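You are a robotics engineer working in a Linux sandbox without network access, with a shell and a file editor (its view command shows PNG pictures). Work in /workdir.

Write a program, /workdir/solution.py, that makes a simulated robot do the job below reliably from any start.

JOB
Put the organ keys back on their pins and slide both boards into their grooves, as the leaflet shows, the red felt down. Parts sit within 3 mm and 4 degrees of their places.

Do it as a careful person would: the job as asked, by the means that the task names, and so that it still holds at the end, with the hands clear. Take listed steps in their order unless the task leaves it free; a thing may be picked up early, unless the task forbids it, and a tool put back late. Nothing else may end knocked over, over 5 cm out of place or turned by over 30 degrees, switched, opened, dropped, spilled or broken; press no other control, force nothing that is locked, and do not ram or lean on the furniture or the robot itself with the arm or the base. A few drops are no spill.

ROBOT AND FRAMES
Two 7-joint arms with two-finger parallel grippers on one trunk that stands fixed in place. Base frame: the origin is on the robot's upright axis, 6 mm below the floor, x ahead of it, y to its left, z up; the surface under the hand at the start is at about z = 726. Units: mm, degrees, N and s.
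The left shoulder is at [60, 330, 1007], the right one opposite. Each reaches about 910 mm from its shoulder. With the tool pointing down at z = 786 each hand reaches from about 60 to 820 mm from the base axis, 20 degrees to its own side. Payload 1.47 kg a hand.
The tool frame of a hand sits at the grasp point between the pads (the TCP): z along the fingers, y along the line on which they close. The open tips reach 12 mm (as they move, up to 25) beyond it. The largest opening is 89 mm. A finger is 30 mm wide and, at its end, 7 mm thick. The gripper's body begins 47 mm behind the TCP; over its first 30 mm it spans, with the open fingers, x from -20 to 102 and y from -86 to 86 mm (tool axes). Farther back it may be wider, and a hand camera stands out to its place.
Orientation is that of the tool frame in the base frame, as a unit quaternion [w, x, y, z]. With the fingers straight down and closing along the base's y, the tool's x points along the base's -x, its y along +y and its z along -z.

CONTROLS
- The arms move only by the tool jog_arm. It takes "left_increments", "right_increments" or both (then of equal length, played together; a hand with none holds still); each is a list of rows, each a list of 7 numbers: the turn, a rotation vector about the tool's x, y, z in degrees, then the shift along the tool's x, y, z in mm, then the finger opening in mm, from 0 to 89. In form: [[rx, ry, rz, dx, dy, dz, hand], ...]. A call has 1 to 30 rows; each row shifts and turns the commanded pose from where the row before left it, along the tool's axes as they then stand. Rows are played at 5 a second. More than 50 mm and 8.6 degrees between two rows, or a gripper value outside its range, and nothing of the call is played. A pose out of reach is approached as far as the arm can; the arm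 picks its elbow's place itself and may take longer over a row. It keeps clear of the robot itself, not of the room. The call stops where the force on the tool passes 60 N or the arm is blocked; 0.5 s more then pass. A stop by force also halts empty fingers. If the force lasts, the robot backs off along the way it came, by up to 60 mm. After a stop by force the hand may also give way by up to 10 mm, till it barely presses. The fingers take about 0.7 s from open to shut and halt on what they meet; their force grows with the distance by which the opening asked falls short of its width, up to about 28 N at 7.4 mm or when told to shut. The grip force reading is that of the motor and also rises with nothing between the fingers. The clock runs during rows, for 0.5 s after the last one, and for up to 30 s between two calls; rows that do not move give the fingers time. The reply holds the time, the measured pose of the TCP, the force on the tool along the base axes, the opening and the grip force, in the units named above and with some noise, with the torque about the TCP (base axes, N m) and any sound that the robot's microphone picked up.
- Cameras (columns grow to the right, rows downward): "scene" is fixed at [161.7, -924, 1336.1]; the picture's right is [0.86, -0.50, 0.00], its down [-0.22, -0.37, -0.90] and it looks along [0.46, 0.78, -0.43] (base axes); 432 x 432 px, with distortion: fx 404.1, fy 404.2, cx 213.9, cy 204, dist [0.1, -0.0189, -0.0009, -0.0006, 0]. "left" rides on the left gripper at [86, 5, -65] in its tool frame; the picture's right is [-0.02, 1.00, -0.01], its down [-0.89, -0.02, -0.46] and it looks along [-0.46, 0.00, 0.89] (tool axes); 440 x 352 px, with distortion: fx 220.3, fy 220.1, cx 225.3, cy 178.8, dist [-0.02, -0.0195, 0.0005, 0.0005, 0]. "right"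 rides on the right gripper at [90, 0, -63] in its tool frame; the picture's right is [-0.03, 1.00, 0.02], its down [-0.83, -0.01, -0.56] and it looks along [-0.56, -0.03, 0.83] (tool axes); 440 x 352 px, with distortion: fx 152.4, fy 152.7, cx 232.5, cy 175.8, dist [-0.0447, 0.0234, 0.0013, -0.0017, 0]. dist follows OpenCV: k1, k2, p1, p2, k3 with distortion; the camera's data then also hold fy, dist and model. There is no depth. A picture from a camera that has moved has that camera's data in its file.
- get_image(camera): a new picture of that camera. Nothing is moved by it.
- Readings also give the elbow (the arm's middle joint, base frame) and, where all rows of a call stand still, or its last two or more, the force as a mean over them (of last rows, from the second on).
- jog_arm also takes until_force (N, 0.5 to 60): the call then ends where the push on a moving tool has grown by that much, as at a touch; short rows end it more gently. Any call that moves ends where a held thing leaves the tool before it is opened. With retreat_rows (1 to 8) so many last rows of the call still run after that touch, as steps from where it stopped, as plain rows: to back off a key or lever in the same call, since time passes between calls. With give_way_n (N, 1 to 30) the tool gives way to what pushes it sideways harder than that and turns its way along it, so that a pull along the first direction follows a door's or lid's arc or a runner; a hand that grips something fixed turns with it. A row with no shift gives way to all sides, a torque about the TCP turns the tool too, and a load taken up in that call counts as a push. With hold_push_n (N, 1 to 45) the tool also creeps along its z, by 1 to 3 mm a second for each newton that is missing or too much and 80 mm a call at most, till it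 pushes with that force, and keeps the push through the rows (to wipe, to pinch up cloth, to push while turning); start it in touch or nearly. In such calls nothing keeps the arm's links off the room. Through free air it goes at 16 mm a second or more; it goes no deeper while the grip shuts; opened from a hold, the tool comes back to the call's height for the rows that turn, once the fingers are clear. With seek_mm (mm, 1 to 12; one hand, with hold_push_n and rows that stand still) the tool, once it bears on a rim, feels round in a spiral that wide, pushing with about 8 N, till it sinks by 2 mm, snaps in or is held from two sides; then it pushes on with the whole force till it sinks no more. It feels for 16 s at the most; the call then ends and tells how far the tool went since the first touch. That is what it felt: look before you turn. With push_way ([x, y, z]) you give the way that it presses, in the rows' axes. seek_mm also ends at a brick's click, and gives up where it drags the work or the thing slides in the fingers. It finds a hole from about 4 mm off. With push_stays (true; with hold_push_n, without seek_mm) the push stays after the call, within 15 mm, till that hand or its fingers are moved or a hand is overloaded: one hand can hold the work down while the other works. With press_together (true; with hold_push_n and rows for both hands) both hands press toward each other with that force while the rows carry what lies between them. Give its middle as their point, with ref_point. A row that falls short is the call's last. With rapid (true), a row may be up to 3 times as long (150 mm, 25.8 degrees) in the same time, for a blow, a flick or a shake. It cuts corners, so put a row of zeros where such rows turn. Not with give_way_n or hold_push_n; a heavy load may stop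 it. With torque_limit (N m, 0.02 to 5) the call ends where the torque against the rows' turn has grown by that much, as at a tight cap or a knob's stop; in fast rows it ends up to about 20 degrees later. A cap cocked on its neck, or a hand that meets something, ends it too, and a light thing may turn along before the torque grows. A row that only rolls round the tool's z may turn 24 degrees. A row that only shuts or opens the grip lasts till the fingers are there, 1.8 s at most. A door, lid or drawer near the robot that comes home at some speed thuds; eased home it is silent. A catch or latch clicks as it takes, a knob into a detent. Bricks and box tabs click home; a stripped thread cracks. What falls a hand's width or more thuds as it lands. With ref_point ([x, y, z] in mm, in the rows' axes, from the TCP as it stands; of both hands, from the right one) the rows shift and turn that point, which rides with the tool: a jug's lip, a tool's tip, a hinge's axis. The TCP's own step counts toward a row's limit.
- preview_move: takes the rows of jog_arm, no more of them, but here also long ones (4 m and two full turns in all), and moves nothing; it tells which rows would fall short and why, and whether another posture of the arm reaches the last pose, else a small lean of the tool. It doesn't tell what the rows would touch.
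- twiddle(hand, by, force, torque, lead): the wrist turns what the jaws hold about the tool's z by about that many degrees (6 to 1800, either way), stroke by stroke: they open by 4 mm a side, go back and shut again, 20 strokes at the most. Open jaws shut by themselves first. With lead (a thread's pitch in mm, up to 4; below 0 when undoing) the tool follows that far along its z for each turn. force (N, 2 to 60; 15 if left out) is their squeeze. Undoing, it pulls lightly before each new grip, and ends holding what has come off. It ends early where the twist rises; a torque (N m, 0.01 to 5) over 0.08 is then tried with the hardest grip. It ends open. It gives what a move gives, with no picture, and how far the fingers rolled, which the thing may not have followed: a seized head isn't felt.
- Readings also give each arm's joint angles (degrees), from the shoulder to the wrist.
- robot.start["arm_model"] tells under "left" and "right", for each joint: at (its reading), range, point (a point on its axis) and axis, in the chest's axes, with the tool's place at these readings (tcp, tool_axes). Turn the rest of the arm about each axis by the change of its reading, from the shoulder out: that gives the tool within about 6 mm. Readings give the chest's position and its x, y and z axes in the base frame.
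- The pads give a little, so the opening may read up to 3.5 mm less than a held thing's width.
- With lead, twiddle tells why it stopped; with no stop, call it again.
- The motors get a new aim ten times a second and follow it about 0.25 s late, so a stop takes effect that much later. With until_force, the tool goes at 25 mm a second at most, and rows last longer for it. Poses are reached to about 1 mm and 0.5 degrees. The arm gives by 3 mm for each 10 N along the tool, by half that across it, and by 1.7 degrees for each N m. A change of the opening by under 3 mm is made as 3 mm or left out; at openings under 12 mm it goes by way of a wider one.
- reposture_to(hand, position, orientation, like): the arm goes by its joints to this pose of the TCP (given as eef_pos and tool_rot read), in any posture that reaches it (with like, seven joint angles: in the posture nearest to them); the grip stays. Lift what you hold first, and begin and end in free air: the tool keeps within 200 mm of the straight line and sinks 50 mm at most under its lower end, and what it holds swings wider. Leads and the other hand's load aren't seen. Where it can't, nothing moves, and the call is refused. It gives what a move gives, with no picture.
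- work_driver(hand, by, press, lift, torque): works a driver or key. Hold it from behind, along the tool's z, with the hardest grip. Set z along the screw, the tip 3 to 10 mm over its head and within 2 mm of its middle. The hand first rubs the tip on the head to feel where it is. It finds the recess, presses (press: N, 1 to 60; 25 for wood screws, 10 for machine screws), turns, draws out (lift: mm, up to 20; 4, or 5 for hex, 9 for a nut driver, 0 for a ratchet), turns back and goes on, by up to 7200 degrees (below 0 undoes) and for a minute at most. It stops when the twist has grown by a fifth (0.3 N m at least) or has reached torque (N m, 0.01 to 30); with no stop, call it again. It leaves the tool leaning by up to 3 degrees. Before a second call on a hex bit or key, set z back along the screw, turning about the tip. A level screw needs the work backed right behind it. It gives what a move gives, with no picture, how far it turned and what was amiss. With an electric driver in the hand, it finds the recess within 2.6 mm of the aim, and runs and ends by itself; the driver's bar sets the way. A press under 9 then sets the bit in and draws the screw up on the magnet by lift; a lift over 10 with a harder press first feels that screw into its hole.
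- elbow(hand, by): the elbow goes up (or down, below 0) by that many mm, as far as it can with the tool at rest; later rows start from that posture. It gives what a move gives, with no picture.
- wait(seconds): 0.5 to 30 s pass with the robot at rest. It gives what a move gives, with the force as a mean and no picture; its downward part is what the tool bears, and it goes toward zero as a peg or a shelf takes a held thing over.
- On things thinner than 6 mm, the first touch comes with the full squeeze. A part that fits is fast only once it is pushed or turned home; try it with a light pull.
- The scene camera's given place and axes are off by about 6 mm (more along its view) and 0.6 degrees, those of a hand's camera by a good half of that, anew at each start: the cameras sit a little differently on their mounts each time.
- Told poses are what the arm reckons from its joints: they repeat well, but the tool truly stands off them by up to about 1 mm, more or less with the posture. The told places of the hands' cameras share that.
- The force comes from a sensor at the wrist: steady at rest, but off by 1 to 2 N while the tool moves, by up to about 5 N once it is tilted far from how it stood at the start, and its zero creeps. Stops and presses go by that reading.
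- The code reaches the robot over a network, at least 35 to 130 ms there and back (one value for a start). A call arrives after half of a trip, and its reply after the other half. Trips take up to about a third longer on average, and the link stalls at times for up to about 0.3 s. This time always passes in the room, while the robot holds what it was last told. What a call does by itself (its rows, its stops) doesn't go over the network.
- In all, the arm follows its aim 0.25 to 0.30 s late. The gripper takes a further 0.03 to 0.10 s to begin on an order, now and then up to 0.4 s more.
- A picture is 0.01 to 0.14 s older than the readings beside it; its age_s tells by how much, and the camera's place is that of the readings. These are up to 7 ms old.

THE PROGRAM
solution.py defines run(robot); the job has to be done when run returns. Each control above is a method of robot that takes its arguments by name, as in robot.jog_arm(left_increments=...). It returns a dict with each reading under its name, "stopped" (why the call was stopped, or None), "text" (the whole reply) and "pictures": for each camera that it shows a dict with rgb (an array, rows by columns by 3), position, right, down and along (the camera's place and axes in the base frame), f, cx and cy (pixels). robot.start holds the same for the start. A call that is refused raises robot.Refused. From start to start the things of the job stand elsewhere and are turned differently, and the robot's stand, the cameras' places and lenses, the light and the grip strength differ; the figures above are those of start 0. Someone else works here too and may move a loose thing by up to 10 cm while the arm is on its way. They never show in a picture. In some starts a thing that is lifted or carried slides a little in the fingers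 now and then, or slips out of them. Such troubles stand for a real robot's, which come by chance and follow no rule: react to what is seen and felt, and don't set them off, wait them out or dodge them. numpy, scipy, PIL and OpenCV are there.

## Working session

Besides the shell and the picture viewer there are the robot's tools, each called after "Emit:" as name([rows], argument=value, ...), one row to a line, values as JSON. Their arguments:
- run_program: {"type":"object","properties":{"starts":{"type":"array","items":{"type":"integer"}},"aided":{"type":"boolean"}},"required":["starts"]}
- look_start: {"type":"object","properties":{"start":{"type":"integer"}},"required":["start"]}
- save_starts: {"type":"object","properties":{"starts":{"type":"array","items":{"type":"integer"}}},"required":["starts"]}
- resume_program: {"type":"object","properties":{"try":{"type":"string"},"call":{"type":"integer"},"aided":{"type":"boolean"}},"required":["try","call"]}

Start 0 reads:
clock: 0.0
left_eef_pos: [448.9, 289.5, 1030.6]
left_tool_rot: [0.001, -0.001, 1.0, -0.001]
left_ft_force: [0.0, 0.0, 0.0]
left_moment: [0.0, 0.0, 0.0]
left_grip_width: 88.7
left_finger_force: 0.0
left_joint angles: [87.3, -46.0, -58.9, 121.0, -38.1, 87.6, -139.9]
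left_elbow: [96.0, 524.1, 1230.1]
right_eef_pos: [447.4, -117.7, 989.2]
right_tool_rot: [0.0, 0.0, 1.0, 0.0]
right_ft_force: [0.0, 0.0, 0.0]
right_moment: [0.0, 0.0, 0.0]
right_grip_width: 88.7
right_finger_force: 0.1
right_joint angles: [33.8, -6.1, -4.9, 120.0, -0.5, 66.1, -150.8]
right_elbow: [80.0, -322.1, 1303.9]
chest position: [0.1, 0.1, 1006.9]
chest axes: [[1.0, 0.0, 0.0], [0.0, 1.0, 0.0], [0.0, 0.0, 1.0]]
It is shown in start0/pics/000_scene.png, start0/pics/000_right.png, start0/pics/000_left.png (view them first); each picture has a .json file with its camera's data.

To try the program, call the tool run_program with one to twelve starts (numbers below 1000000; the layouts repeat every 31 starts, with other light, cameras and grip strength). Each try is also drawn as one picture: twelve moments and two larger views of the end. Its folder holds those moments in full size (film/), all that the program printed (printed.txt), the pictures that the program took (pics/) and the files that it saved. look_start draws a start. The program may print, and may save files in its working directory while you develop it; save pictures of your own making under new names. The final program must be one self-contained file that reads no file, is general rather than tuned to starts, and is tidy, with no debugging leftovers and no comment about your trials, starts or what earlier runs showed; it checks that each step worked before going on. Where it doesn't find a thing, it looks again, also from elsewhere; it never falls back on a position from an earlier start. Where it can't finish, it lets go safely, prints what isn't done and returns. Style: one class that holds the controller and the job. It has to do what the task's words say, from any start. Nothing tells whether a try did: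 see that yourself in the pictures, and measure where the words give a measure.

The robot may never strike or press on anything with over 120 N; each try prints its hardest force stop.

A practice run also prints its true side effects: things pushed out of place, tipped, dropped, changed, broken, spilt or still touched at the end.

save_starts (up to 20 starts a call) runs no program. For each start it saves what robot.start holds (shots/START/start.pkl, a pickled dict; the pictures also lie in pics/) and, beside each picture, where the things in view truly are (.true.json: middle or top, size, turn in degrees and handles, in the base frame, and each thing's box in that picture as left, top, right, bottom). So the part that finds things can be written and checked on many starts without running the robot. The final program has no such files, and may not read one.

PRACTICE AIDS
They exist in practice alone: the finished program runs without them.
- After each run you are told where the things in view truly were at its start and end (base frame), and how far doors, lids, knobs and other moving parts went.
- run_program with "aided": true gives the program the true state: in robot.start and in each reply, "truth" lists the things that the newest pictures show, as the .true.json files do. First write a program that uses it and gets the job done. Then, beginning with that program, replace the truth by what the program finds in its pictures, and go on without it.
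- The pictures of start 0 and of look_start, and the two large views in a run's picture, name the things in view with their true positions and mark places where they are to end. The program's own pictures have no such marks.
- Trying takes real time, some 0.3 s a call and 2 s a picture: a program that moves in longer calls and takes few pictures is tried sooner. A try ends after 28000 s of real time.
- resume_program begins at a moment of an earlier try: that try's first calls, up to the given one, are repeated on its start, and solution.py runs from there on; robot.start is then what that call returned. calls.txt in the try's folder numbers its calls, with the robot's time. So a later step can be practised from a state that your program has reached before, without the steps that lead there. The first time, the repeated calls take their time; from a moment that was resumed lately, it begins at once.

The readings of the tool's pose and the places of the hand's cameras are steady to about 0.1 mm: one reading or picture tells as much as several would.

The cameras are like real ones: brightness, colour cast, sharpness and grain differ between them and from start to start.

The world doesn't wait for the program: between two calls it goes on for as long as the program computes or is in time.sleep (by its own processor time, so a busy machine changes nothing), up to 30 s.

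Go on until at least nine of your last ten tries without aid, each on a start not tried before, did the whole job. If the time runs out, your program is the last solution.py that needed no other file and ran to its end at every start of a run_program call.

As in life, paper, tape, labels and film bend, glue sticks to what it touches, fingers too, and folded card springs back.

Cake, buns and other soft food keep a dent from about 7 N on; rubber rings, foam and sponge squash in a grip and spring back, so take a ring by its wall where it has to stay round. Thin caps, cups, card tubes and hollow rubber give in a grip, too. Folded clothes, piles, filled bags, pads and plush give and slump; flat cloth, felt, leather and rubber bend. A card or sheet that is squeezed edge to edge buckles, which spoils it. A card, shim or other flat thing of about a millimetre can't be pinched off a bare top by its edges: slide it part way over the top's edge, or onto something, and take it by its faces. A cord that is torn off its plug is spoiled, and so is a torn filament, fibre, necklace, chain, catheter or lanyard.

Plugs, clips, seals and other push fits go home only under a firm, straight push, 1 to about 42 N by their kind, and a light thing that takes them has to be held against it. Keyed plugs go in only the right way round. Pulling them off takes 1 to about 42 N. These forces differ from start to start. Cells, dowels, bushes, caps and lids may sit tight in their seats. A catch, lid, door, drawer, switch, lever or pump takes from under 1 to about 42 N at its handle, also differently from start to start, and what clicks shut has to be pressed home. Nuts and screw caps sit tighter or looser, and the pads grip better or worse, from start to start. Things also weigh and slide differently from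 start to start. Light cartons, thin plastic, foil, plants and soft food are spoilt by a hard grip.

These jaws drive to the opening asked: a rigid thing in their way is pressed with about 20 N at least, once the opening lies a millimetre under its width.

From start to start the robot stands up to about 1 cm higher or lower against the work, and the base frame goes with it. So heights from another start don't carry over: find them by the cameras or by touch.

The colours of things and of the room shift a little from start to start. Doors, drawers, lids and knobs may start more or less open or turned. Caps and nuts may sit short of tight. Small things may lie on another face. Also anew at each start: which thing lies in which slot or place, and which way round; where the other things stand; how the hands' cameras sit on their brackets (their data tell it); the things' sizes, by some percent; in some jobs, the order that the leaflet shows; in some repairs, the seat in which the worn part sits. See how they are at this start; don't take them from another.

```bash
cd /workdir; ls -laR . | head -50; cat start0/pics/*.json; nproc; free -g
```

```text
.:
total 16
drwxr-xr-x  4 agent agent 4096 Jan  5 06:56 .
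drwxr-xr-x 22 root  root  4096 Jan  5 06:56 ..
drwxr-xr-x  2 agent agent 4096 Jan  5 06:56 pics
drwxr-xr-x  3 agent agent 4096 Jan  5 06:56 start0

./pics:
total 8
drwxr-xr-x 2 agent agent 4096 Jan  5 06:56 .
drwxr-xr-x 4 agent agent 4096 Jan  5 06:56 ..

./start0:
total 12
drwxr-xr-x 3 agent agent 4096 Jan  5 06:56 .
drwxr-xr-x 4 agent agent 4096 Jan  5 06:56 ..
drwxr-xr-x 2 agent agent 4096 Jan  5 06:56 pics

./start0/pics:
total 848
drwxr-xr-x 2 agent agent   4096 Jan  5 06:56 .
drwxr-xr-x 3 agent agent   4096 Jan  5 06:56 ..
-rw-r--r-- 1 agent agent    274 Jan  1  1970 000_left.json
-rw-r--r-- 1 agent agent 237963 Jan  1  1970 000_left.png
-rw-r--r-- 1 agent agent    278 Jan  1  1970 000_right.json
-rw-r--r-- 1 agent agent 264218 Jan  1  1970 000_right.png
-rw-r--r-- 1 agent agent    273 Jan  1  1970 000_scene.json
-rw-r--r-- 1 agent agent 337517 Jan  1  1970 000_scene.png
{"position": [361.2, 292.2, 1094.6], "right": [0.0211, 0.9997, 0.0058], "down": [0.8876, -0.0214, 0.4601], "along": [0.4601, -0.0045, -0.8879], "f": 220.3, "cx": 225.3, "cy": 178.8, "fy": 220.1, "dist": [-0.02, -0.0195, 0.0005, 0.0005, 0], "model": "radial", "age_s": 0.041}{"position": [358.2, -118.5, 1052.3], "right": [0.0275, 0.9994, -0.0223], "down": [0.8282, -0.0102, 0.5604], "along": [0.5598, -0.0338, -0.8279], "f": 152.4, "cx": 232.5, "cy": 175.8, "fy": 152.7, "dist": [-0.0447, 0.0234, 0.0013, -0.0017, 0], "model": "radial", "age_s": 0.036}{"position": [161.7, -924.0, 1336.1], "right": [0.8634, -0.5046, 0.0], "down": [-0.2175, -0.3722, -0.9023], "along": [0.4553, 0.779, -0.4311], "f": 404.1, "cx": 213.9, "cy": 204.0, "fy": 404.2, "dist": [0.1, -0.0189, -0.0009, -0.0006, 0], "model": "radial", "age_s": 0.101}2
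               total        used        free      shared  buff/cache   available
Mem:               3           0           3           0           0           3
Swap:              0           0           0
```

View /workdir/start0/pics/000_scene.png

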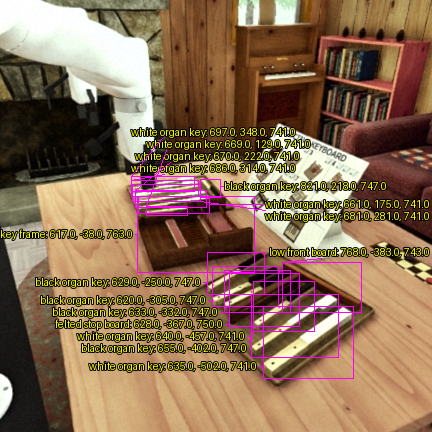

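View /workdir/start0/pics/000_right.png

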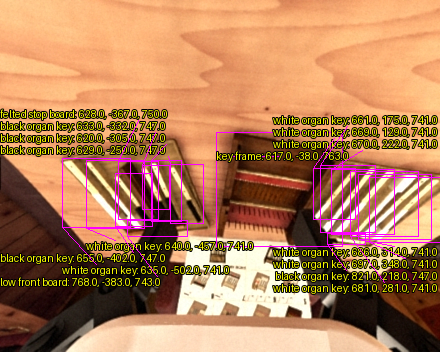

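View /workdir/start0/pics/000_left.png

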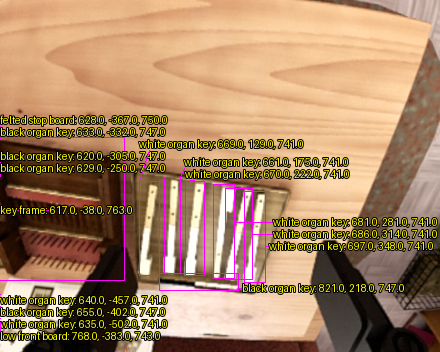

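Emit:
save_starts(starts=[0,1,2,3,4,5,6,7,8,9,10,11])

```text
shots/0: start.pkl, pics/000_scene.true.json, pics/000_right.true.json, pics/000_left.true.json
shots/1: start.pkl, pics/000_scene.true.json, pics/000_right.true.json, pics/000_left.true.json
shots/2: start.pkl, pics/000_scene.true.json, pics/000_right.true.json, pics/000_left.true.json
shots/3: start.pkl, pics/000_scene.true.json, pics/000_right.true.json, pics/000_left.true.json
shots/4: start.pkl, pics/000_scene.true.json, pics/000_right.true.json, pics/000_left.true.json
shots/5: start.pkl, pics/000_scene.true.json, pics/000_right.true.json, pics/000_left.true.json
shots/6: start.pkl, pics/000_scene.true.json, pics/000_right.true.json, pics/000_left.true.json
shots/7: start.pkl, pics/000_scene.true.json, pics/000_right.true.json, pics/000_left.true.json
shots/8: start.pkl, pics/000_scene.true.json, pics/000_right.true.json, pics/000_left.true.json
shots/9: start.pkl, pics/000_scene.true.json, pics/000_right.true.json, pics/000_left.true.json
shots/10: start.pkl, pics/000_scene.true.json, pics/000_right.true.json, pics/000_left.true.json
shots/11: start.pkl, pics/000_scene.true.json, pics/000_right.true.json, pics/000_left.true.json
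```

```bash
cd /workdir; ls -R shots/0; cat shots/0/pics/000_scene.true.json; echo; python3 -c "
import pickle
d=pickle.load(open('shots/0/start.pkl','rb'))
for k,v in d.items():
    if k=='pictures':
        for c,p in v.items(): print(c,{a:(b if a!='rgb' else b.shape) for a,b in p.items()})
    else: print(k,repr(v))
"; python3 -V; pip list 2>/dev/null
```

```text
shots/0:
pics
start.pkl

shots/0/pics:
000_left.json
000_left.png
000_left.true.json
000_right.json
000_right.png
000_right.true.json
000_scene.json
000_scene.png
000_scene.true.json
{"time_s": 0.0, "things": [{"name": "key frame", "centre": [617.0, -38.0, 763.0], "size": [226.0, 274.0, 74.0], "yaw": -101.0, "tilt": 0, "foot_top_z": [726.0, 800.0], "box": [137, 196, 254, 272]}, {"name": "white organ key", "centre": [686.0, 314.0, 741.0], "size": [22.0, 240.0, 18.0], "yaw": 80.0, "tilt": 0, "foot_top_z": [732.0, 750.0], "box": [131, 180, 198, 196]}, {"name": "black organ key", "centre": [629.0, -250.0, 747.0], "size": [12.0, 189.0, 29.0], "yaw": 103.0, "tilt": 0, "foot_top_z": [732.0, 761.0], "box": [207, 252, 264, 294]}, {"name": "white organ key", "centre": [670.0, 222.0, 741.0], "size": [22.0, 240.0, 18.0], "yaw": 80.0, "tilt": 0, "foot_top_z": [732.0, 750.0], "box": [135, 190, 206, 207]}, {"name": "black organ key", "centre": [620.0, -305.0, 747.0], "size": [12.0, 189.0, 29.0], "yaw": 95.0, "tilt": 0, "foot_top_z": [732.0, 761.0], "box": [212, 266, 278, 306]}, {"name": "white organ key", "centre": [640.0, -457.0, 741.0], "size": [22.0, 240.0, 18.0], "yaw": 99.0, "tilt": 0, "foot_top_z": [732.0, 750.0], "box": [251, 294, 338, 357]}, {"name": "white organ key", "centre": [669.0, 129.0, 741.0], "size": [22.0, 240.0, 18.0], "yaw": 73.0, "tilt": 0, "foot_top_z": [732.0, 750.0], "box": [146, 206, 187, 215]}, {"name":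 "black organ key", "centre": [633.0, -332.0, 747.0], "size": [12.0, 189.0, 29.0], "yaw": 95.0, "tilt": 0, "foot_top_z": [732.0, 761.0], "box": [224, 270, 290, 312]}, {"name": "white organ key", "centre": [697.0, 348.0, 741.0], "size": [22.0, 240.0, 18.0], "yaw": 85.0, "tilt": 0, "foot_top_z": [732.0, 750.0], "box": [131, 176, 194, 191]}, {"name": "black organ key", "centre": [821.0, 218.0, 747.0], "size": [12.0, 189.0, 29.0], "yaw": -10.0, "tilt": 0, "foot_top_z": [732.0, 761.0], "box": [200, 179, 220, 197]}, {"name": "white organ key", "centre": [661.0, 175.0, 741.0], "size": [22.0, 240.0, 18.0], "yaw": 80.0, "tilt": 0, "foot_top_z": [732.0, 750.0], "box": [138, 196, 209, 213]}, {"name": "black organ key", "centre": [655.0, -402.0, 747.0], "size": [12.0, 189.0, 29.0], "yaw": 101.0, "tilt": 0, "foot_top_z": [732.0, 761.0], "box": [253, 281, 314, 331]}, {"name": "white organ key", "centre": [681.0, 281.0, 741.0], "size": [22.0, 240.0, 18.0], "yaw": -97.0, "tilt": 0, "foot_top_z": [732.0, 750.0], "box": [132, 184, 200, 201]}, {"name": "white organ key", "centre": [635.0, -502.0, 741.0], "size": [22.0, 240.0, 18.0], "yaw": 99.0, "tilt": 0, "foot_top_z": [732.0, 750.0], "box": [263, 306, 353, 378]}, {"name": "low front board", "centre": [768.0, -383.0, 743.0], "size": [205.0, 12.0, 22.0], "yaw": 102.0, "tilt": 0, "foot_top_z": [732.0, 754.0], "box": [282, 262, 361, 312]}, {"name": "felted stop board", "centre": [628.0, -367.0, 750.0], "size": [205.0, 12.0, 36.0], "yaw": -172.0, "tilt": 0, "foot_top_z": [732.0, 768.0], "box": [229, 273, 299, 326]}]}
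stopped None
text 'clock: 0.0\nleft_eef_pos: [448.9, 289.5, 1030.6]\nleft_tool_rot: [0.001, -0.001, 1.0, -0.001]\nleft_ft_force: [0.0, 0.0, 0.0]\nleft_moment: [0.0, 0.0, 0.0]\nleft_grip_width: 88.7\nleft_finger_force: 0.0\nleft_joint angles: [87.3, -46.0, -58.9, 121.0, -38.1, 87.6, -139.9]\nleft_elbow: [96.0, 524.1, 1230.1]\nright_eef_pos: [447.4, -117.7, 989.2]\nright_tool_rot: [0.0, 0.0, 1.0, 0.0]\nright_ft_force: [0.0, 0.0, 0.0]\nright_moment: [0.0, 0.0, 0.0]\nright_grip_width: 88.7\nright_finger_force: 0.1\nright_joint angles: [33.8, -6.1, -4.9, 120.0, -0.5, 66.1, -150.8]\nright_elbow: [80.0, -322.1, 1303.9]\nchest position: [0.1, 0.1, 1006.9]\nchest axes: [[1.0, 0.0, 0.0], [0.0, 1.0, 0.0], [0.0, 0.0, 1.0]]'
clock 0.0
left_eef_pos [448.9, 289.5, 1030.6]
left_tool_rot [0.001, -0.001, 1.0, -0.001]
left_ft_force [0.0, 0.0, 0.0]
left_moment [0.0, 0.0, 0.0]
left_grip_width 88.7
left_finger_force 0.0
left_joint angles [87.3, -46.0, -58.9, 121.0, -38.1, 87.6, -139.9]
left_elbow [96.0, 524.1, 1230.1]
right_eef_pos [447.4, -117.7, 989.2]
right_tool_rot [0.0, 0.0, 1.0, 0.0]
right_ft_force [0.0, 0.0, 0.0]
right_moment [0.0, 0.0, 0.0]
right_grip_width 88.7
right_finger_force 0.1
right_joint angles [33.8, -6.1, -4.9, 120.0, -0.5, 66.1, -150.8]
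right_elbow [80.0, -322.1, 1303.9]
chest position [0.1, 0.1, 1006.9]
chest axes [[1.0, 0.0, 0.0], [0.0, 1.0, 0.0], [0.0, 0.0, 1.0]]
scene {'position': array([ 161.7, -924. , 1336.1]), 'right': array([ 0.8634, -0.5046,  0.    ]), 'down': array([-0.2175, -0.3722, -0.9023]), 'along': array([ 0.4553,  0.779 , -0.4311]), 'f': 404.1, 'cx': 213.9, 'cy': 204.0, 'fy': 404.2, 'dist': array([ 0.1   , -0.0189, -0.0009, -0.0006,  0.    ]), 'model': 'radial', 'age_s': 0.101, 'rgb': (432, 432, 3)}
right {'position': array([ 358.2, -118.5, 1052.3]), 'right': array([ 0.0275,  0.9994, -0.0223]), 'down': array([ 0.8282, -0.0102,  0.5604]), 'along': array([ 0.5598, -0.0338, -0.8279]), 'f': 152.4, 'cx': 232.5, 'cy': 175.8, 'fy': 152.7, 'dist': array([-0.0447,  0.0234,  0.0013, -0.0017,  0.    ]), 'model': 'radial', 'age_s': 0.036, 'rgb': (352, 440, 3)}
left {'position': array([ 361.2,  292.2, 1094.6]), 'right': array([0.0211, 0.9997, 0.0058]), 'down': array([ 0.8876, -0.0214,  0.4601]), 'along': array([ 0.4601, -0.0045, -0.8879]), 'f': 220.3, 'cx': 225.3, 'cy': 178.8, 'fy': 220.1, 'dist': array([-0.02  , -0.0195,  0.0005,  0.0005,  0.    ]), 'model': 'radial', 'age_s': 0.041, 'rgb': (352, 440, 3)}
arm_model {'left': {'at': [87.32, -46.04, -58.92, 121.04, -38.09, 87.64, -139.86], 'range': [[-175.0, 175.0], [-116.0, 118.0], [-175.0, 175.0], [-3.0, 181.0], [-175.0, 175.0], [-95.0, 178.0], [-175.0, 175.0]], 'point': [[60.0, 330.0, 0.0], [60.0, 330.0, 0.0], [50.1, 540.7, 203.4], [95.9, 524.0, 222.9], [390.5, 338.7, 270.3], [390.5, 338.7, 270.3], [448.8, 289.7, 173.4]], 'axis': [[0.0, 0.0, -1.0], [0.9989, 0.0467, 0.0], [0.0336, -0.7191, -0.6941], [0.4879, 0.6179, -0.6165], [-0.7647, 0.6432, 0.0395], [0.6437, 0.7653, -0.0001], [-0.0013, 0.0012, 1.0]], 'slides': [False, False, False, False, False, False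, False], 'tcp': [449.0, 289.5, 23.6], 'tool_axes': [[-1.0, -0.0013, -0.0013], [-0.0013, 1.0, -0.0012], [0.0013, -0.0012, -1.0]]}, 'right': {'at': [33.76, -6.09, -4.86, 119.97, -0.54, 66.1, -150.84], 'range': [[-175.0, 175.0], [-116.0, 118.0], [-175.0, 175.0], [-3.0, 181.0], [-175.0, 175.0], [-95.0, 178.0], [-175.0, 175.0]], 'point': [[60.0, -330.0, 0.0], [60.0, -330.0, 0.0], [34.1, -347.3, 291.3], [79.9, -322.1, 296.9], [381.1, -154.9, 229.0], [381.1, -154.9, 229.0], [447.5, -117.9, 132.0]], 'axis': [[0.0, 0.0, 1.0], [-0.5557, 0.8314, 0.0], [-0.0883, -0.059, 0.9944], [-0.4836, 0.8752, 0.009], [0.7985, 0.4454, -0.4051], [-0.487, 0.8734, 0.0004], [-0.0001, 0.0004, -1.0]], 'slides': [False, False, False, False, False, False, False], 'tcp': [447.5, -117.8, -17.8], 'tool_axes': [[-1.0, 0.0004, 0.0001], [0.0004, 1.0, 0.0004], [-0.0001, 0.0004, -1.0]]}}
Python 3.13.15
```

Emit:
look_start(start=1)

```text
clock: 0.0
left_eef_pos: [454.6, 211.1, 976.8]
left_tool_rot: [0.0, 0.0, 1.0, 0.0]
left_ft_force: [0.0, 0.0, 0.0]
left_moment: [0.0, 0.0, 0.0]
left_grip_width: 88.7
left_finger_force: 0.0
left_joint angles: [79.6, -21.8, -56.5, 126.6, -19.6, 67.1, -147.0]
left_elbow: [88.0, 417.9, 1289.9]
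right_eef_pos: [429.9, -171.7, 1047.1]
right_tool_rot: [0.0, 0.0, 1.0, 0.001]
right_ft_force: [0.0, 0.0, 0.0]
right_moment: [0.0, 0.0, 0.0]
right_grip_width: 88.7
right_finger_force: 0.0
right_joint angles: [65.8, -19.2, -36.5, 119.0, -11.6, 76.9, -146.5]
right_elbow: [65.1, -394.0, 1298.0]
chest position: [0.1, 0.1, 1007.1]
chest axes: [[1.0, -0.0002, 0.0], [0.0002, 1.0, 0.0], [0.0, 0.0, 1.0]]
pictures: runs/002_start1/pics/000_scene.png, runs/002_start1/pics/000_right.png, runs/002_start1/pics/000_left.png
```

```bash
cd /workdir; mkdir -p tmp; python3 -c "
import cv2,numpy as np
for s in (0,1):
  for c in ('scene','left','right'):
    im=cv2.imread(f'shots/{s}/pics/000_{c}.png'); cv2.imwrite(f'tmp/s{s}_{c}.png',cv2.resize(im,None,fx=3,fy=3,interpolation=cv2.INTER_CUBIC))
import pickle,json
for s in range(12):
    d=pickle.load(open(f'shots/{s}/start.pkl','rb'))
    print(s,d['left_eef_pos'],d['right_eef_pos'],[(c,p['f'],p['position']) for c,p in d['pictures'].items()])
    t=json.load(open(f'shots/{s}/pics/000_scene.true.json'))
    for x in t['things']:
        if s<4 or 'organ' not in x['name']: print('   ',{k:v for k,v in x.items() if k!='box'}.values())
print(cv2.__version__,np.__version__)
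"
```

```text
0 [448.9, 289.5, 1030.6] [447.4, -117.7, 989.2] [('scene', 404.1, array([ 161.7, -924. , 1336.1])), ('right', 152.4, array([ 358.2, -118.5, 1052.3])), ('left', 220.3, array([ 361.2,  292.2, 1094.6]))]
    dict_values(['key frame', [617.0, -38.0, 763.0], [226.0, 274.0, 74.0], -101.0, 0, [726.0, 800.0]])
    dict_values(['white organ key', [686.0, 314.0, 741.0], [22.0, 240.0, 18.0], 80.0, 0, [732.0, 750.0]])
    dict_values(['black organ key', [629.0, -250.0, 747.0], [12.0, 189.0, 29.0], 103.0, 0, [732.0, 761.0]])
    dict_values(['white organ key', [670.0, 222.0, 741.0], [22.0, 240.0, 18.0], 80.0, 0, [732.0, 750.0]])
    dict_values(['black organ key', [620.0, -305.0, 747.0], [12.0, 189.0, 29.0], 95.0, 0, [732.0, 761.0]])
    dict_values(['white organ key', [640.0, -457.0, 741.0], [22.0, 240.0, 18.0], 99.0, 0, [732.0, 750.0]])
    dict_values(['white organ key', [669.0, 129.0, 741.0], [22.0, 240.0, 18.0], 73.0, 0, [732.0, 750.0]])
    dict_values(['black organ key', [633.0, -332.0, 747.0], [12.0, 189.0, 29.0], 95.0, 0, [732.0, 761.0]])
    dict_values(['white organ key', [697.0, 348.0, 741.0], [22.0, 240.0, 18.0], 85.0, 0, [732.0, 750.0]])
    dict_values(['black organ key', [821.0, 218.0, 747.0], [12.0, 189.0, 29.0], -10.0, 0, [732.0, 761.0]])
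    dict_values(['white organ key', [661.0, 175.0, 741.0], [22.0, 240.0, 18.0], 80.0, 0, [732.0, 750.0]])
    dict_values(['black organ key', [655.0, -402.0, 747.0], [12.0, 189.0, 29.0], 101.0, 0, [732.0, 761.0]])
    dict_values(['white organ key', [681.0, 281.0, 741.0], [22.0, 240.0, 18.0], -97.0, 0, [732.0, 750.0]])
    dict_values(['white organ key', [635.0, -502.0, 741.0], [22.0, 240.0, 18.0], 99.0, 0, [732.0, 750.0]])
    dict_values(['low front board', [768.0, -383.0, 743.0], [205.0, 12.0, 22.0], 102.0, 0, [732.0, 754.0]])
    dict_values(['felted stop board', [628.0, -367.0, 750.0], [205.0, 12.0, 36.0], -172.0, 0, [732.0, 768.0]])
1 [454.6, 211.1, 976.8] [429.9, -171.7, 1047.1] [('scene', 415.2, array([ 210.2, -930.3, 1327.3])), ('right', 229.9, array([ 337.5, -175.5, 1113.2])), ('left', 147.3, array([ 368.6,  215.1, 1040.9]))]
    dict_values(['key frame', [663.0, -70.0, 755.0], [213.0, 258.0, 70.0], -93.0, 0, [720.0, 790.0]])
    dict_values(['white organ key', [760.0, 317.0, 735.0], [21.0, 226.0, 17.0], 80.0, 0, [727.0, 744.0]])
    dict_values(['black organ key', [699.0, -249.0, 740.0], [12.0, 178.0, 27.0], 82.0, 0, [727.0, 754.0]])
    dict_values(['white organ key', [731.0, 220.0, 735.0], [21.0, 226.0, 17.0], 78.0, 0, [727.0, 744.0]])
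    dict_values(['black organ key', [805.0, -373.0, 740.0], [12.0, 178.0, 27.0], -10.0, 0, [727.0, 754.0]])
    dict_values(['white organ key', [653.0, -461.0, 735.0], [21.0, 226.0, 17.0], 77.0, 0, [727.0, 744.0]])
    dict_values(['white organ key', [722.0, 135.0, 735.0], [21.0, 226.0, 17.0], 79.0, 0, [727.0, 744.0]])
    dict_values(['black organ key', [668.0, -333.0, 740.0], [12.0, 178.0, 27.0], 87.0, 0, [727.0, 754.0]])
    dict_values(['white organ key', [783.0, 360.0, 735.0], [21.0, 226.0, 17.0], 77.0, 0, [727.0, 744.0]])
    dict_values(['black organ key', [670.0, -376.0, 740.0], [12.0, 178.0, 27.0], 75.0, 0, [727.0, 754.0]])
    dict_values(['white organ key', [733.0, 169.0, 735.0], [21.0, 226.0, 17.0], 80.0, 0, [727.0, 744.0]])
    dict_values(['black organ key', [697.0, -283.0, 740.0], [12.0, 178.0, 27.0], 89.0, 0, [727.0, 754.0]])
    dict_values(['white organ key', [742.0, 280.0, 735.0], [21.0, 226.0, 17.0], -99.0, 0, [727.0, 744.0]])
    dict_values(['white organ key', [649.0, -505.0, 735.0], [21.0, 226.0, 17.0], -103.0, 0, [727.0, 744.0]])
    dict_values(['low front board', [678.0, -412.0, 737.0], [193.0, 11.0, 21.0], 163.0, 0, [727.0, 748.0]])
    dict_values(['felted stop board', [904.0, 215.0, 744.0], [193.0, 11.0, 34.0], -114.0, 0, [727.0, 761.0]])
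2 [430.0, 242.6, 1021.4] [457.6, -659.3, 990.0] [('scene', 423.9, array([ 199.1, -871. , 1730.2])), ('right', 149.0, array([ 365.1, -660.3, 1059.1])), ('left', 177.9, array([ 334.6,  243. , 1088.9]))]
    dict_values(['key frame', [616.0, 8.0, 760.0], [214.0, 260.0, 70.0], -84.0, 0, [725.0, 795.0]])
    dict_values(['white organ key', [634.0, 378.0, 740.0], [21.0, 228.0, 17.0], 100.0, 0, [731.0, 748.0]])
    dict_values(['black organ key', [705.0, -175.0, 745.0], [12.0, 179.0, 28.0], 114.0, 0, [731.0, 759.0]])
    dict_values(['white organ key', [658.0, 263.0, 740.0], [21.0, 228.0, 17.0], 109.0, 0, [731.0, 748.0]])
    dict_values(['black organ key', [883.0, -255.0, 745.0], [12.0, 179.0, 28.0], -162.0, 0, [731.0, 759.0]])
    dict_values(['white organ key', [777.0, -370.0, 740.0], [21.0, 228.0, 17.0], 119.0, 0, [731.0, 748.0]])
    dict_values(['white organ key', [672.0, 183.0, 740.0], [21.0, 228.0, 17.0], 101.0, 0, [731.0, 748.0]])
    dict_values(['black organ key', [731.0, -208.0, 745.0], [12.0, 179.0, 28.0], -67.0, 0, [731.0, 759.0]])
    dict_values(['white organ key', [621.0, 426.0, 740.0], [21.0, 228.0, 17.0], -84.0, 0, [731.0, 748.0]])
    dict_values(['black organ key', [737.0, -282.0, 745.0], [12.0, 179.0, 28.0], 110.0, 0, [731.0, 759.0]])
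    dict_values(['white organ key', [662.0, 229.0, 740.0], [21.0, 228.0, 17.0], -72.0, 0, [731.0, 748.0]])
    dict_values(['black organ key', [751.0, -347.0, 745.0], [12.0, 179.0, 28.0], 119.0, 0, [731.0, 759.0]])
    dict_values(['white organ key', [643.0, 329.0, 740.0], [21.0, 228.0, 17.0], 100.0, 0, [731.0, 748.0]])
    dict_values(['white organ key', [792.0, -405.0, 740.0], [21.0, 228.0, 17.0], 114.0, 0, [731.0, 748.0]])
    dict_values(['low front board', [787.0, 321.0, 742.0], [194.0, 11.0, 21.0], 98.0, 0, [731.0, 752.0]])
    dict_values(['felted stop board', [725.0, -244.0, 748.0], [194.0, 11.0, 34.0], -153.0, 0, [731.0, 766.0]])
3 [470.7, 252.0, 973.8] [445.0, -125.4, 1061.2] [('scene', 412.7, array([ 253.7, -912.6, 1260.7])), ('right', 225.9, array([ 358.7, -131.4, 1126.8])), ('left', 170.8, array([ 380.7,  245.3, 1040.1]))]
    dict_values(['key frame', [623.0, -21.0, 752.0], [209.0, 253.0, 68.0], -99.0, 0, [718.0, 786.0]])
    dict_values(['white organ key', [608.0, 371.0, 732.0], [21.0, 222.0, 17.0], 90.0, 0, [724.0, 740.0]])
    dict_values(['black organ key', [637.0, -207.0, 737.0], [11.0, 174.0, 27.0], 108.0, 0, [724.0, 750.0]])
    dict_values(['white organ key', [615.0, 258.0, 732.0], [21.0, 222.0, 17.0], 70.0, 0, [724.0, 740.0]])
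    dict_values(['black organ key', [680.0, -370.0, 737.0], [11.0, 174.0, 27.0], 97.0, 0, [724.0, 750.0]])
    dict_values(['white organ key', [663.0, -421.0, 732.0], [21.0, 222.0, 17.0], 95.0, 0, [724.0, 740.0]])
    dict_values(['white organ key', [597.0, 169.0, 732.0], [21.0, 222.0, 17.0], 71.0, 0, [724.0, 740.0]])
    dict_values(['black organ key', [636.0, -302.0, 737.0], [11.0, 174.0, 27.0], 94.0, 0, [724.0, 750.0]])
    dict_values(['white organ key', [632.0, 406.0, 732.0], [21.0, 222.0, 17.0], -86.0, 0, [724.0, 740.0]])
    dict_values(['black organ key', [669.0, -337.0, 737.0], [11.0, 174.0, 27.0], -82.0, 0, [724.0, 750.0]])
    dict_values(['white organ key', [602.0, 223.0, 732.0], [21.0, 222.0, 17.0], -108.0, 0, [724.0, 740.0]])
    dict_values(['black organ key', [811.0, -300.0, 737.0], [11.0, 174.0, 27.0], 5.0, 0, [724.0, 750.0]])
    dict_values(['white organ key', [610.0, 327.0, 732.0], [21.0, 222.0, 17.0], 96.0, 0, [724.0, 740.0]])
    dict_values(['white organ key', [659.0, -476.0, 732.0], [21.0, 222.0, 17.0], 93.0, 0, [724.0, 740.0]])
    dict_values(['low front board', [779.0, 243.0, 734.0], [189.0, 11.0, 20.0], -101.0, 0, [724.0, 744.0]])
    dict_values(['felted stop board', [672.0, -238.0, 740.0], [189.0, 11.0, 33.0], 8.0, 0, [724.0, 757.0]])
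4 [461.4, 306.9, 1041.5] [453.5, -90.5, 1029.8] [('scene', 173.5, array([ -18.5,    4.5, 1501.8])), ('right', 229.9, array([ 364.9,  -90.5, 1095.8])), ('left', 172.4, array([ 367. ,  310.4, 1103.8]))]
    dict_values(['key frame', [677.0, 49.0, 759.0], [218.0, 265.0, 71.0], -99.0, 0, [723.0, 795.0]])
    dict_values(['low front board', [803.0, -252.0, 740.0], [197.0, 12.0, 21.0], 93.0, 0, [729.0, 750.0]])
    dict_values(['felted stop board', [915.0, 279.0, 746.0], [197.0, 12.0, 35.0], 78.0, 0, [729.0, 764.0]])
5 [372.5, 120.4, 1070.3] [462.0, -271.3, 1026.2] [('scene', 409.4, array([-185. , -878.3, 1807.7])), ('right', 229.3, array([ 375. , -272.7, 1094.3])), ('left', 163.4, array([ 284.3,  119. , 1138.4]))]
    dict_values(['key frame', [601.0, -62.0, 751.0], [235.0, 284.0, 77.0], -73.0, 0, [713.0, 789.0]])
    dict_values(['low front board', [693.0, -265.0, 730.0], [212.0, 12.0, 23.0], 8.0, 0, [719.0, 742.0]])
    dict_values(['felted stop board', [707.0, -392.0, 738.0], [212.0, 12.0, 37.0], -169.0, 0, [719.0, 756.0]])
6 [343.6, 612.7, 999.9] [438.2, -148.9, 1041.3] [('scene', 571.5, array([ -197.4, -1087.7,  1370. ])), ('right', 208.1, array([ 347.9, -151.8, 1105.5])), ('left', 173.3, array([ 250.2,  615.8, 1067.2]))]
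    dict_values(['key frame', [720.0, -7.0, 756.0], [219.0, 265.0, 72.0], -93.0, 0, [720.0, 792.0]])
    dict_values(['low front board', [670.0, -187.0, 737.0], [198.0, 12.0, 21.0], -4.0, 0, [726.0, 747.0]])
    dict_values(['felted stop board', [635.0, -264.0, 743.0], [198.0, 12.0, 35.0], -4.0, 0, [726.0, 761.0]])
7 [396.0, 291.9, 1061.4] [380.6, -90.5, 1067.3] [('scene', 577.2, array([ -154.5, -2089.8,  1527.2])), ('right', 164.1, array([ 294.1,  -87.5, 1136.6])), ('left', 163.3, array([ 302.6,  288.4, 1126.4]))]
    dict_values(['key frame', [662.0, 13.0, 756.0], [215.0, 261.0, 70.0], -96.0, 0, [721.0, 791.0]])
    dict_values(['low front board', [611.0, -202.0, 738.0], [194.0, 11.0, 21.0], 11.0, 0, [727.0, 748.0]])
    dict_values(['felted stop board', [770.0, 276.0, 744.0], [194.0, 11.0, 34.0], 81.0, 0, [727.0, 762.0]])
8 [434.6, 160.8, 1013.4] [455.2, -279.0, 992.9] [('scene', 391.5, array([  321.6, -1019.3,  1319.9])), ('right', 141.1, array([ 369.4, -275.3, 1058.6])), ('left', 169.6, array([ 337. ,  158.6, 1081.3]))]
    dict_values(['key frame', [695.0, -79.0, 746.0], [221.0, 268.0, 72.0], -91.0, 0, [710.0, 783.0]])
    dict_values(['low front board', [655.0, -267.0, 727.0], [200.0, 12.0, 22.0], -172.0, 0, [716.0, 738.0]])
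    dict_values(['felted stop board', [674.0, -345.0, 734.0], [200.0, 12.0, 35.0], 4.0, 0, [716.0, 751.0]])
9 [437.7, 149.1, 1046.9] [435.7, -155.5, 1058.7] [('scene', 529.4, array([ -110.2, -1024.5,  1460.3])), ('right', 158.5, array([ 353. , -155.9, 1121.8])), ('left', 154.8, array([ 345.3,  147.2, 1110.3]))]
    dict_values(['key frame', [659.0, -55.0, 759.0], [238.0, 288.0, 78.0], -80.0, 0, [720.0, 798.0]])
    dict_values(['low front board', [711.0, -266.0, 738.0], [215.0, 13.0, 23.0], -171.0, 0, [726.0, 749.0]])
    dict_values(['felted stop board', [707.0, -313.0, 745.0], [215.0, 13.0, 38.0], 7.0, 0, [726.0, 764.0]])
10 [447.2, 291.5, 989.3] [582.6, -202.9, 981.8] [('scene', 529.6, array([  463.7, -1249.2,  1422.6])), ('right', 170.3, array([ 498.4, -201.9, 1045.8])), ('left', 163.5, array([ 351.6,  293.7, 1055.8]))]
    dict_values(['key frame', [707.0, 23.0, 760.0], [213.0, 259.0, 70.0], -89.0, 0, [725.0, 795.0]])
    dict_values(['low front board', [748.0, -306.0, 741.0], [193.0, 11.0, 21.0], -178.0, 0, [731.0, 752.0]])
    dict_values(['felted stop board', [720.0, -183.0, 748.0], [193.0, 11.0, 34.0], 9.0, 0, [731.0, 765.0]])
11 [426.8, 178.5, 1075.0] [581.7, -246.5, 986.4] [('scene', 198.9, array([ -29.8,    5.2, 1487.4])), ('right', 151.9, array([ 495.5, -248.7, 1054.5])), ('left', 183.3, array([ 334.7,  174.9, 1143.3]))]
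    dict_values(['key frame', [640.0, 43.0, 756.0], [225.0, 272.0, 74.0], -101.0, 0, [719.0, 793.0]])
    dict_values(['low front board', [684.0, -218.0, 736.0], [203.0, 12.0, 22.0], 5.0, 0, [725.0, 747.0]])
    dict_values(['felted stop board', [680.0, -296.0, 743.0], [203.0, 12.0, 36.0], 6.0, 0, [725.0, 761.0]])
4.12.0 2.3.5
```

View /workdir/tmp/s0_scene.png

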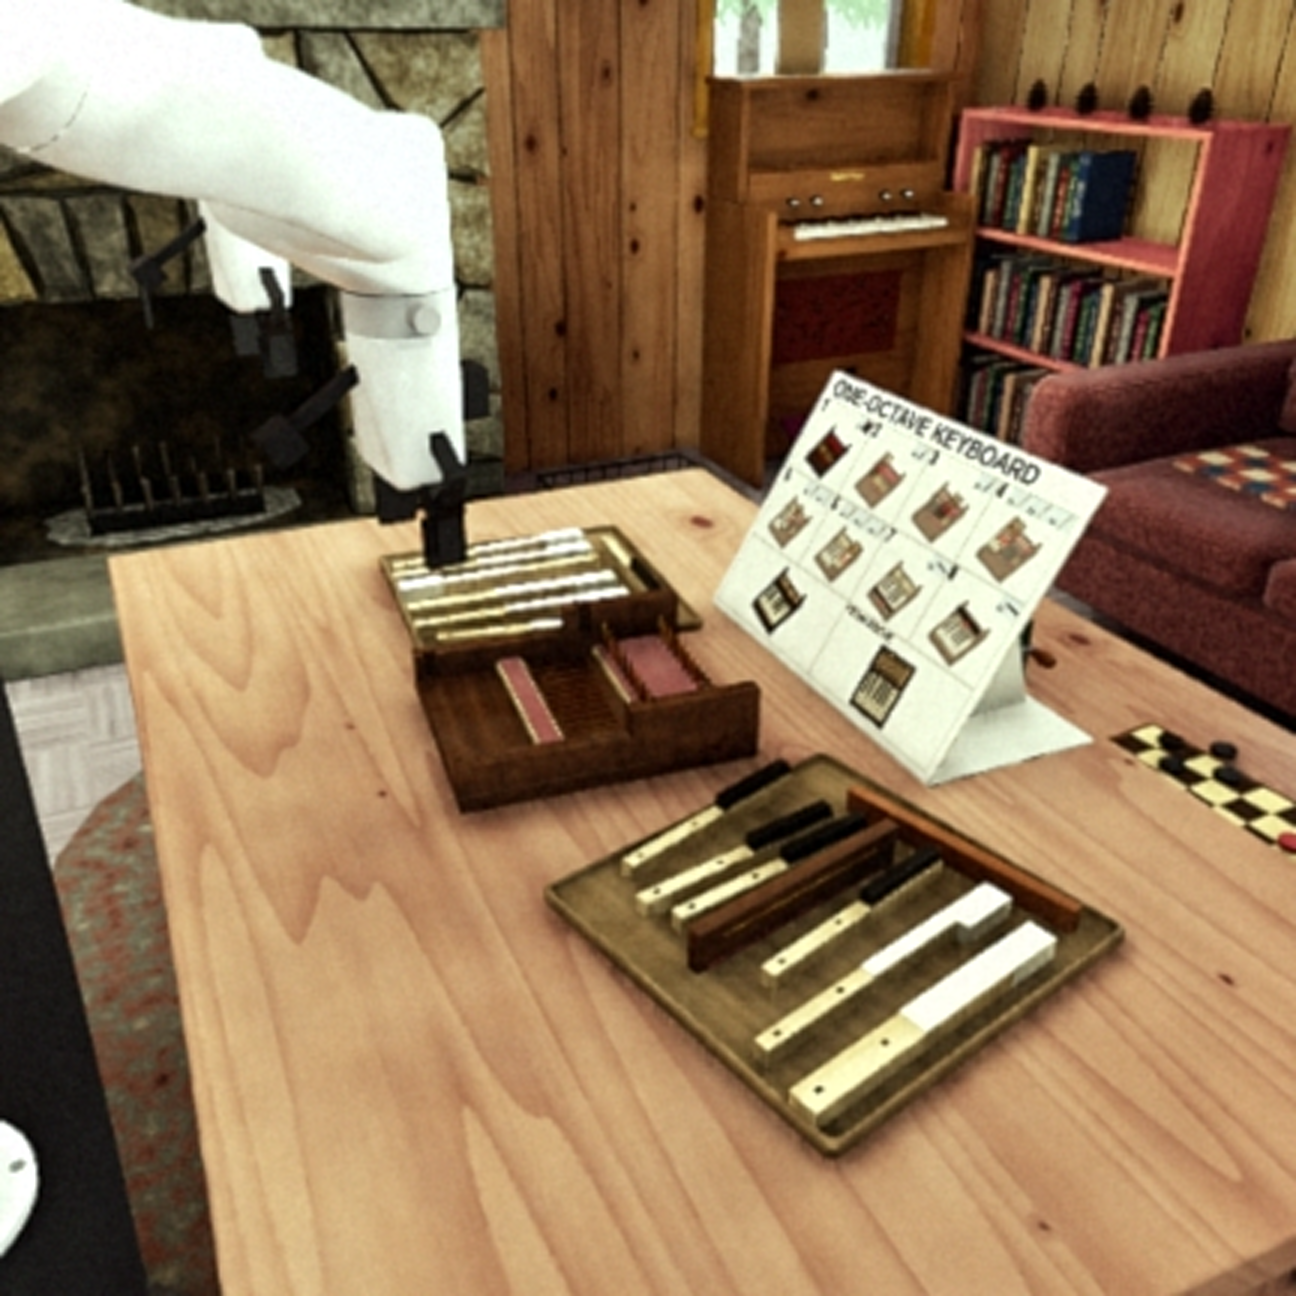

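```bash
cd /workdir; python3 -c "
import cv2,numpy as np
ims=[cv2.imread(f'shots/{s}/pics/000_scene.png') for s in range(12)]
print([i.shape for i in ims])
ims=[cv2.resize(i,(432,432)) for i in ims]
cv2.imwrite('tmp/scenes.png',np.vstack([np.hstack(ims[i:i+4]) for i in (0,4,8)]))
ims=[cv2.imread(f'shots/{s}/pics/000_{c}.png') for s in range(8) for c in ('left','right')]
print([i.shape for i in ims])
cv2.imwrite('tmp/hands.png',np.vstack([np.hstack(ims[i:i+4]) for i in (0,4,8,12)]))
"
```

```text
[(432, 432, 3), (432, 432, 3), (432, 432, 3), (432, 432, 3), (432, 432, 3), (432, 432, 3), (432, 432, 3), (432, 432, 3), (432, 432, 3), (432, 432, 3), (432, 432, 3), (432, 432, 3)]
[(352, 440, 3), (352, 440, 3), (352, 440, 3), (352, 440, 3), (352, 440, 3), (352, 440, 3), (352, 440, 3), (352, 440, 3), (352, 440, 3), (352, 440, 3), (352, 440, 3), (352, 440, 3), (352, 440, 3), (352, 440, 3), (352, 440, 3), (352, 440, 3)]
```

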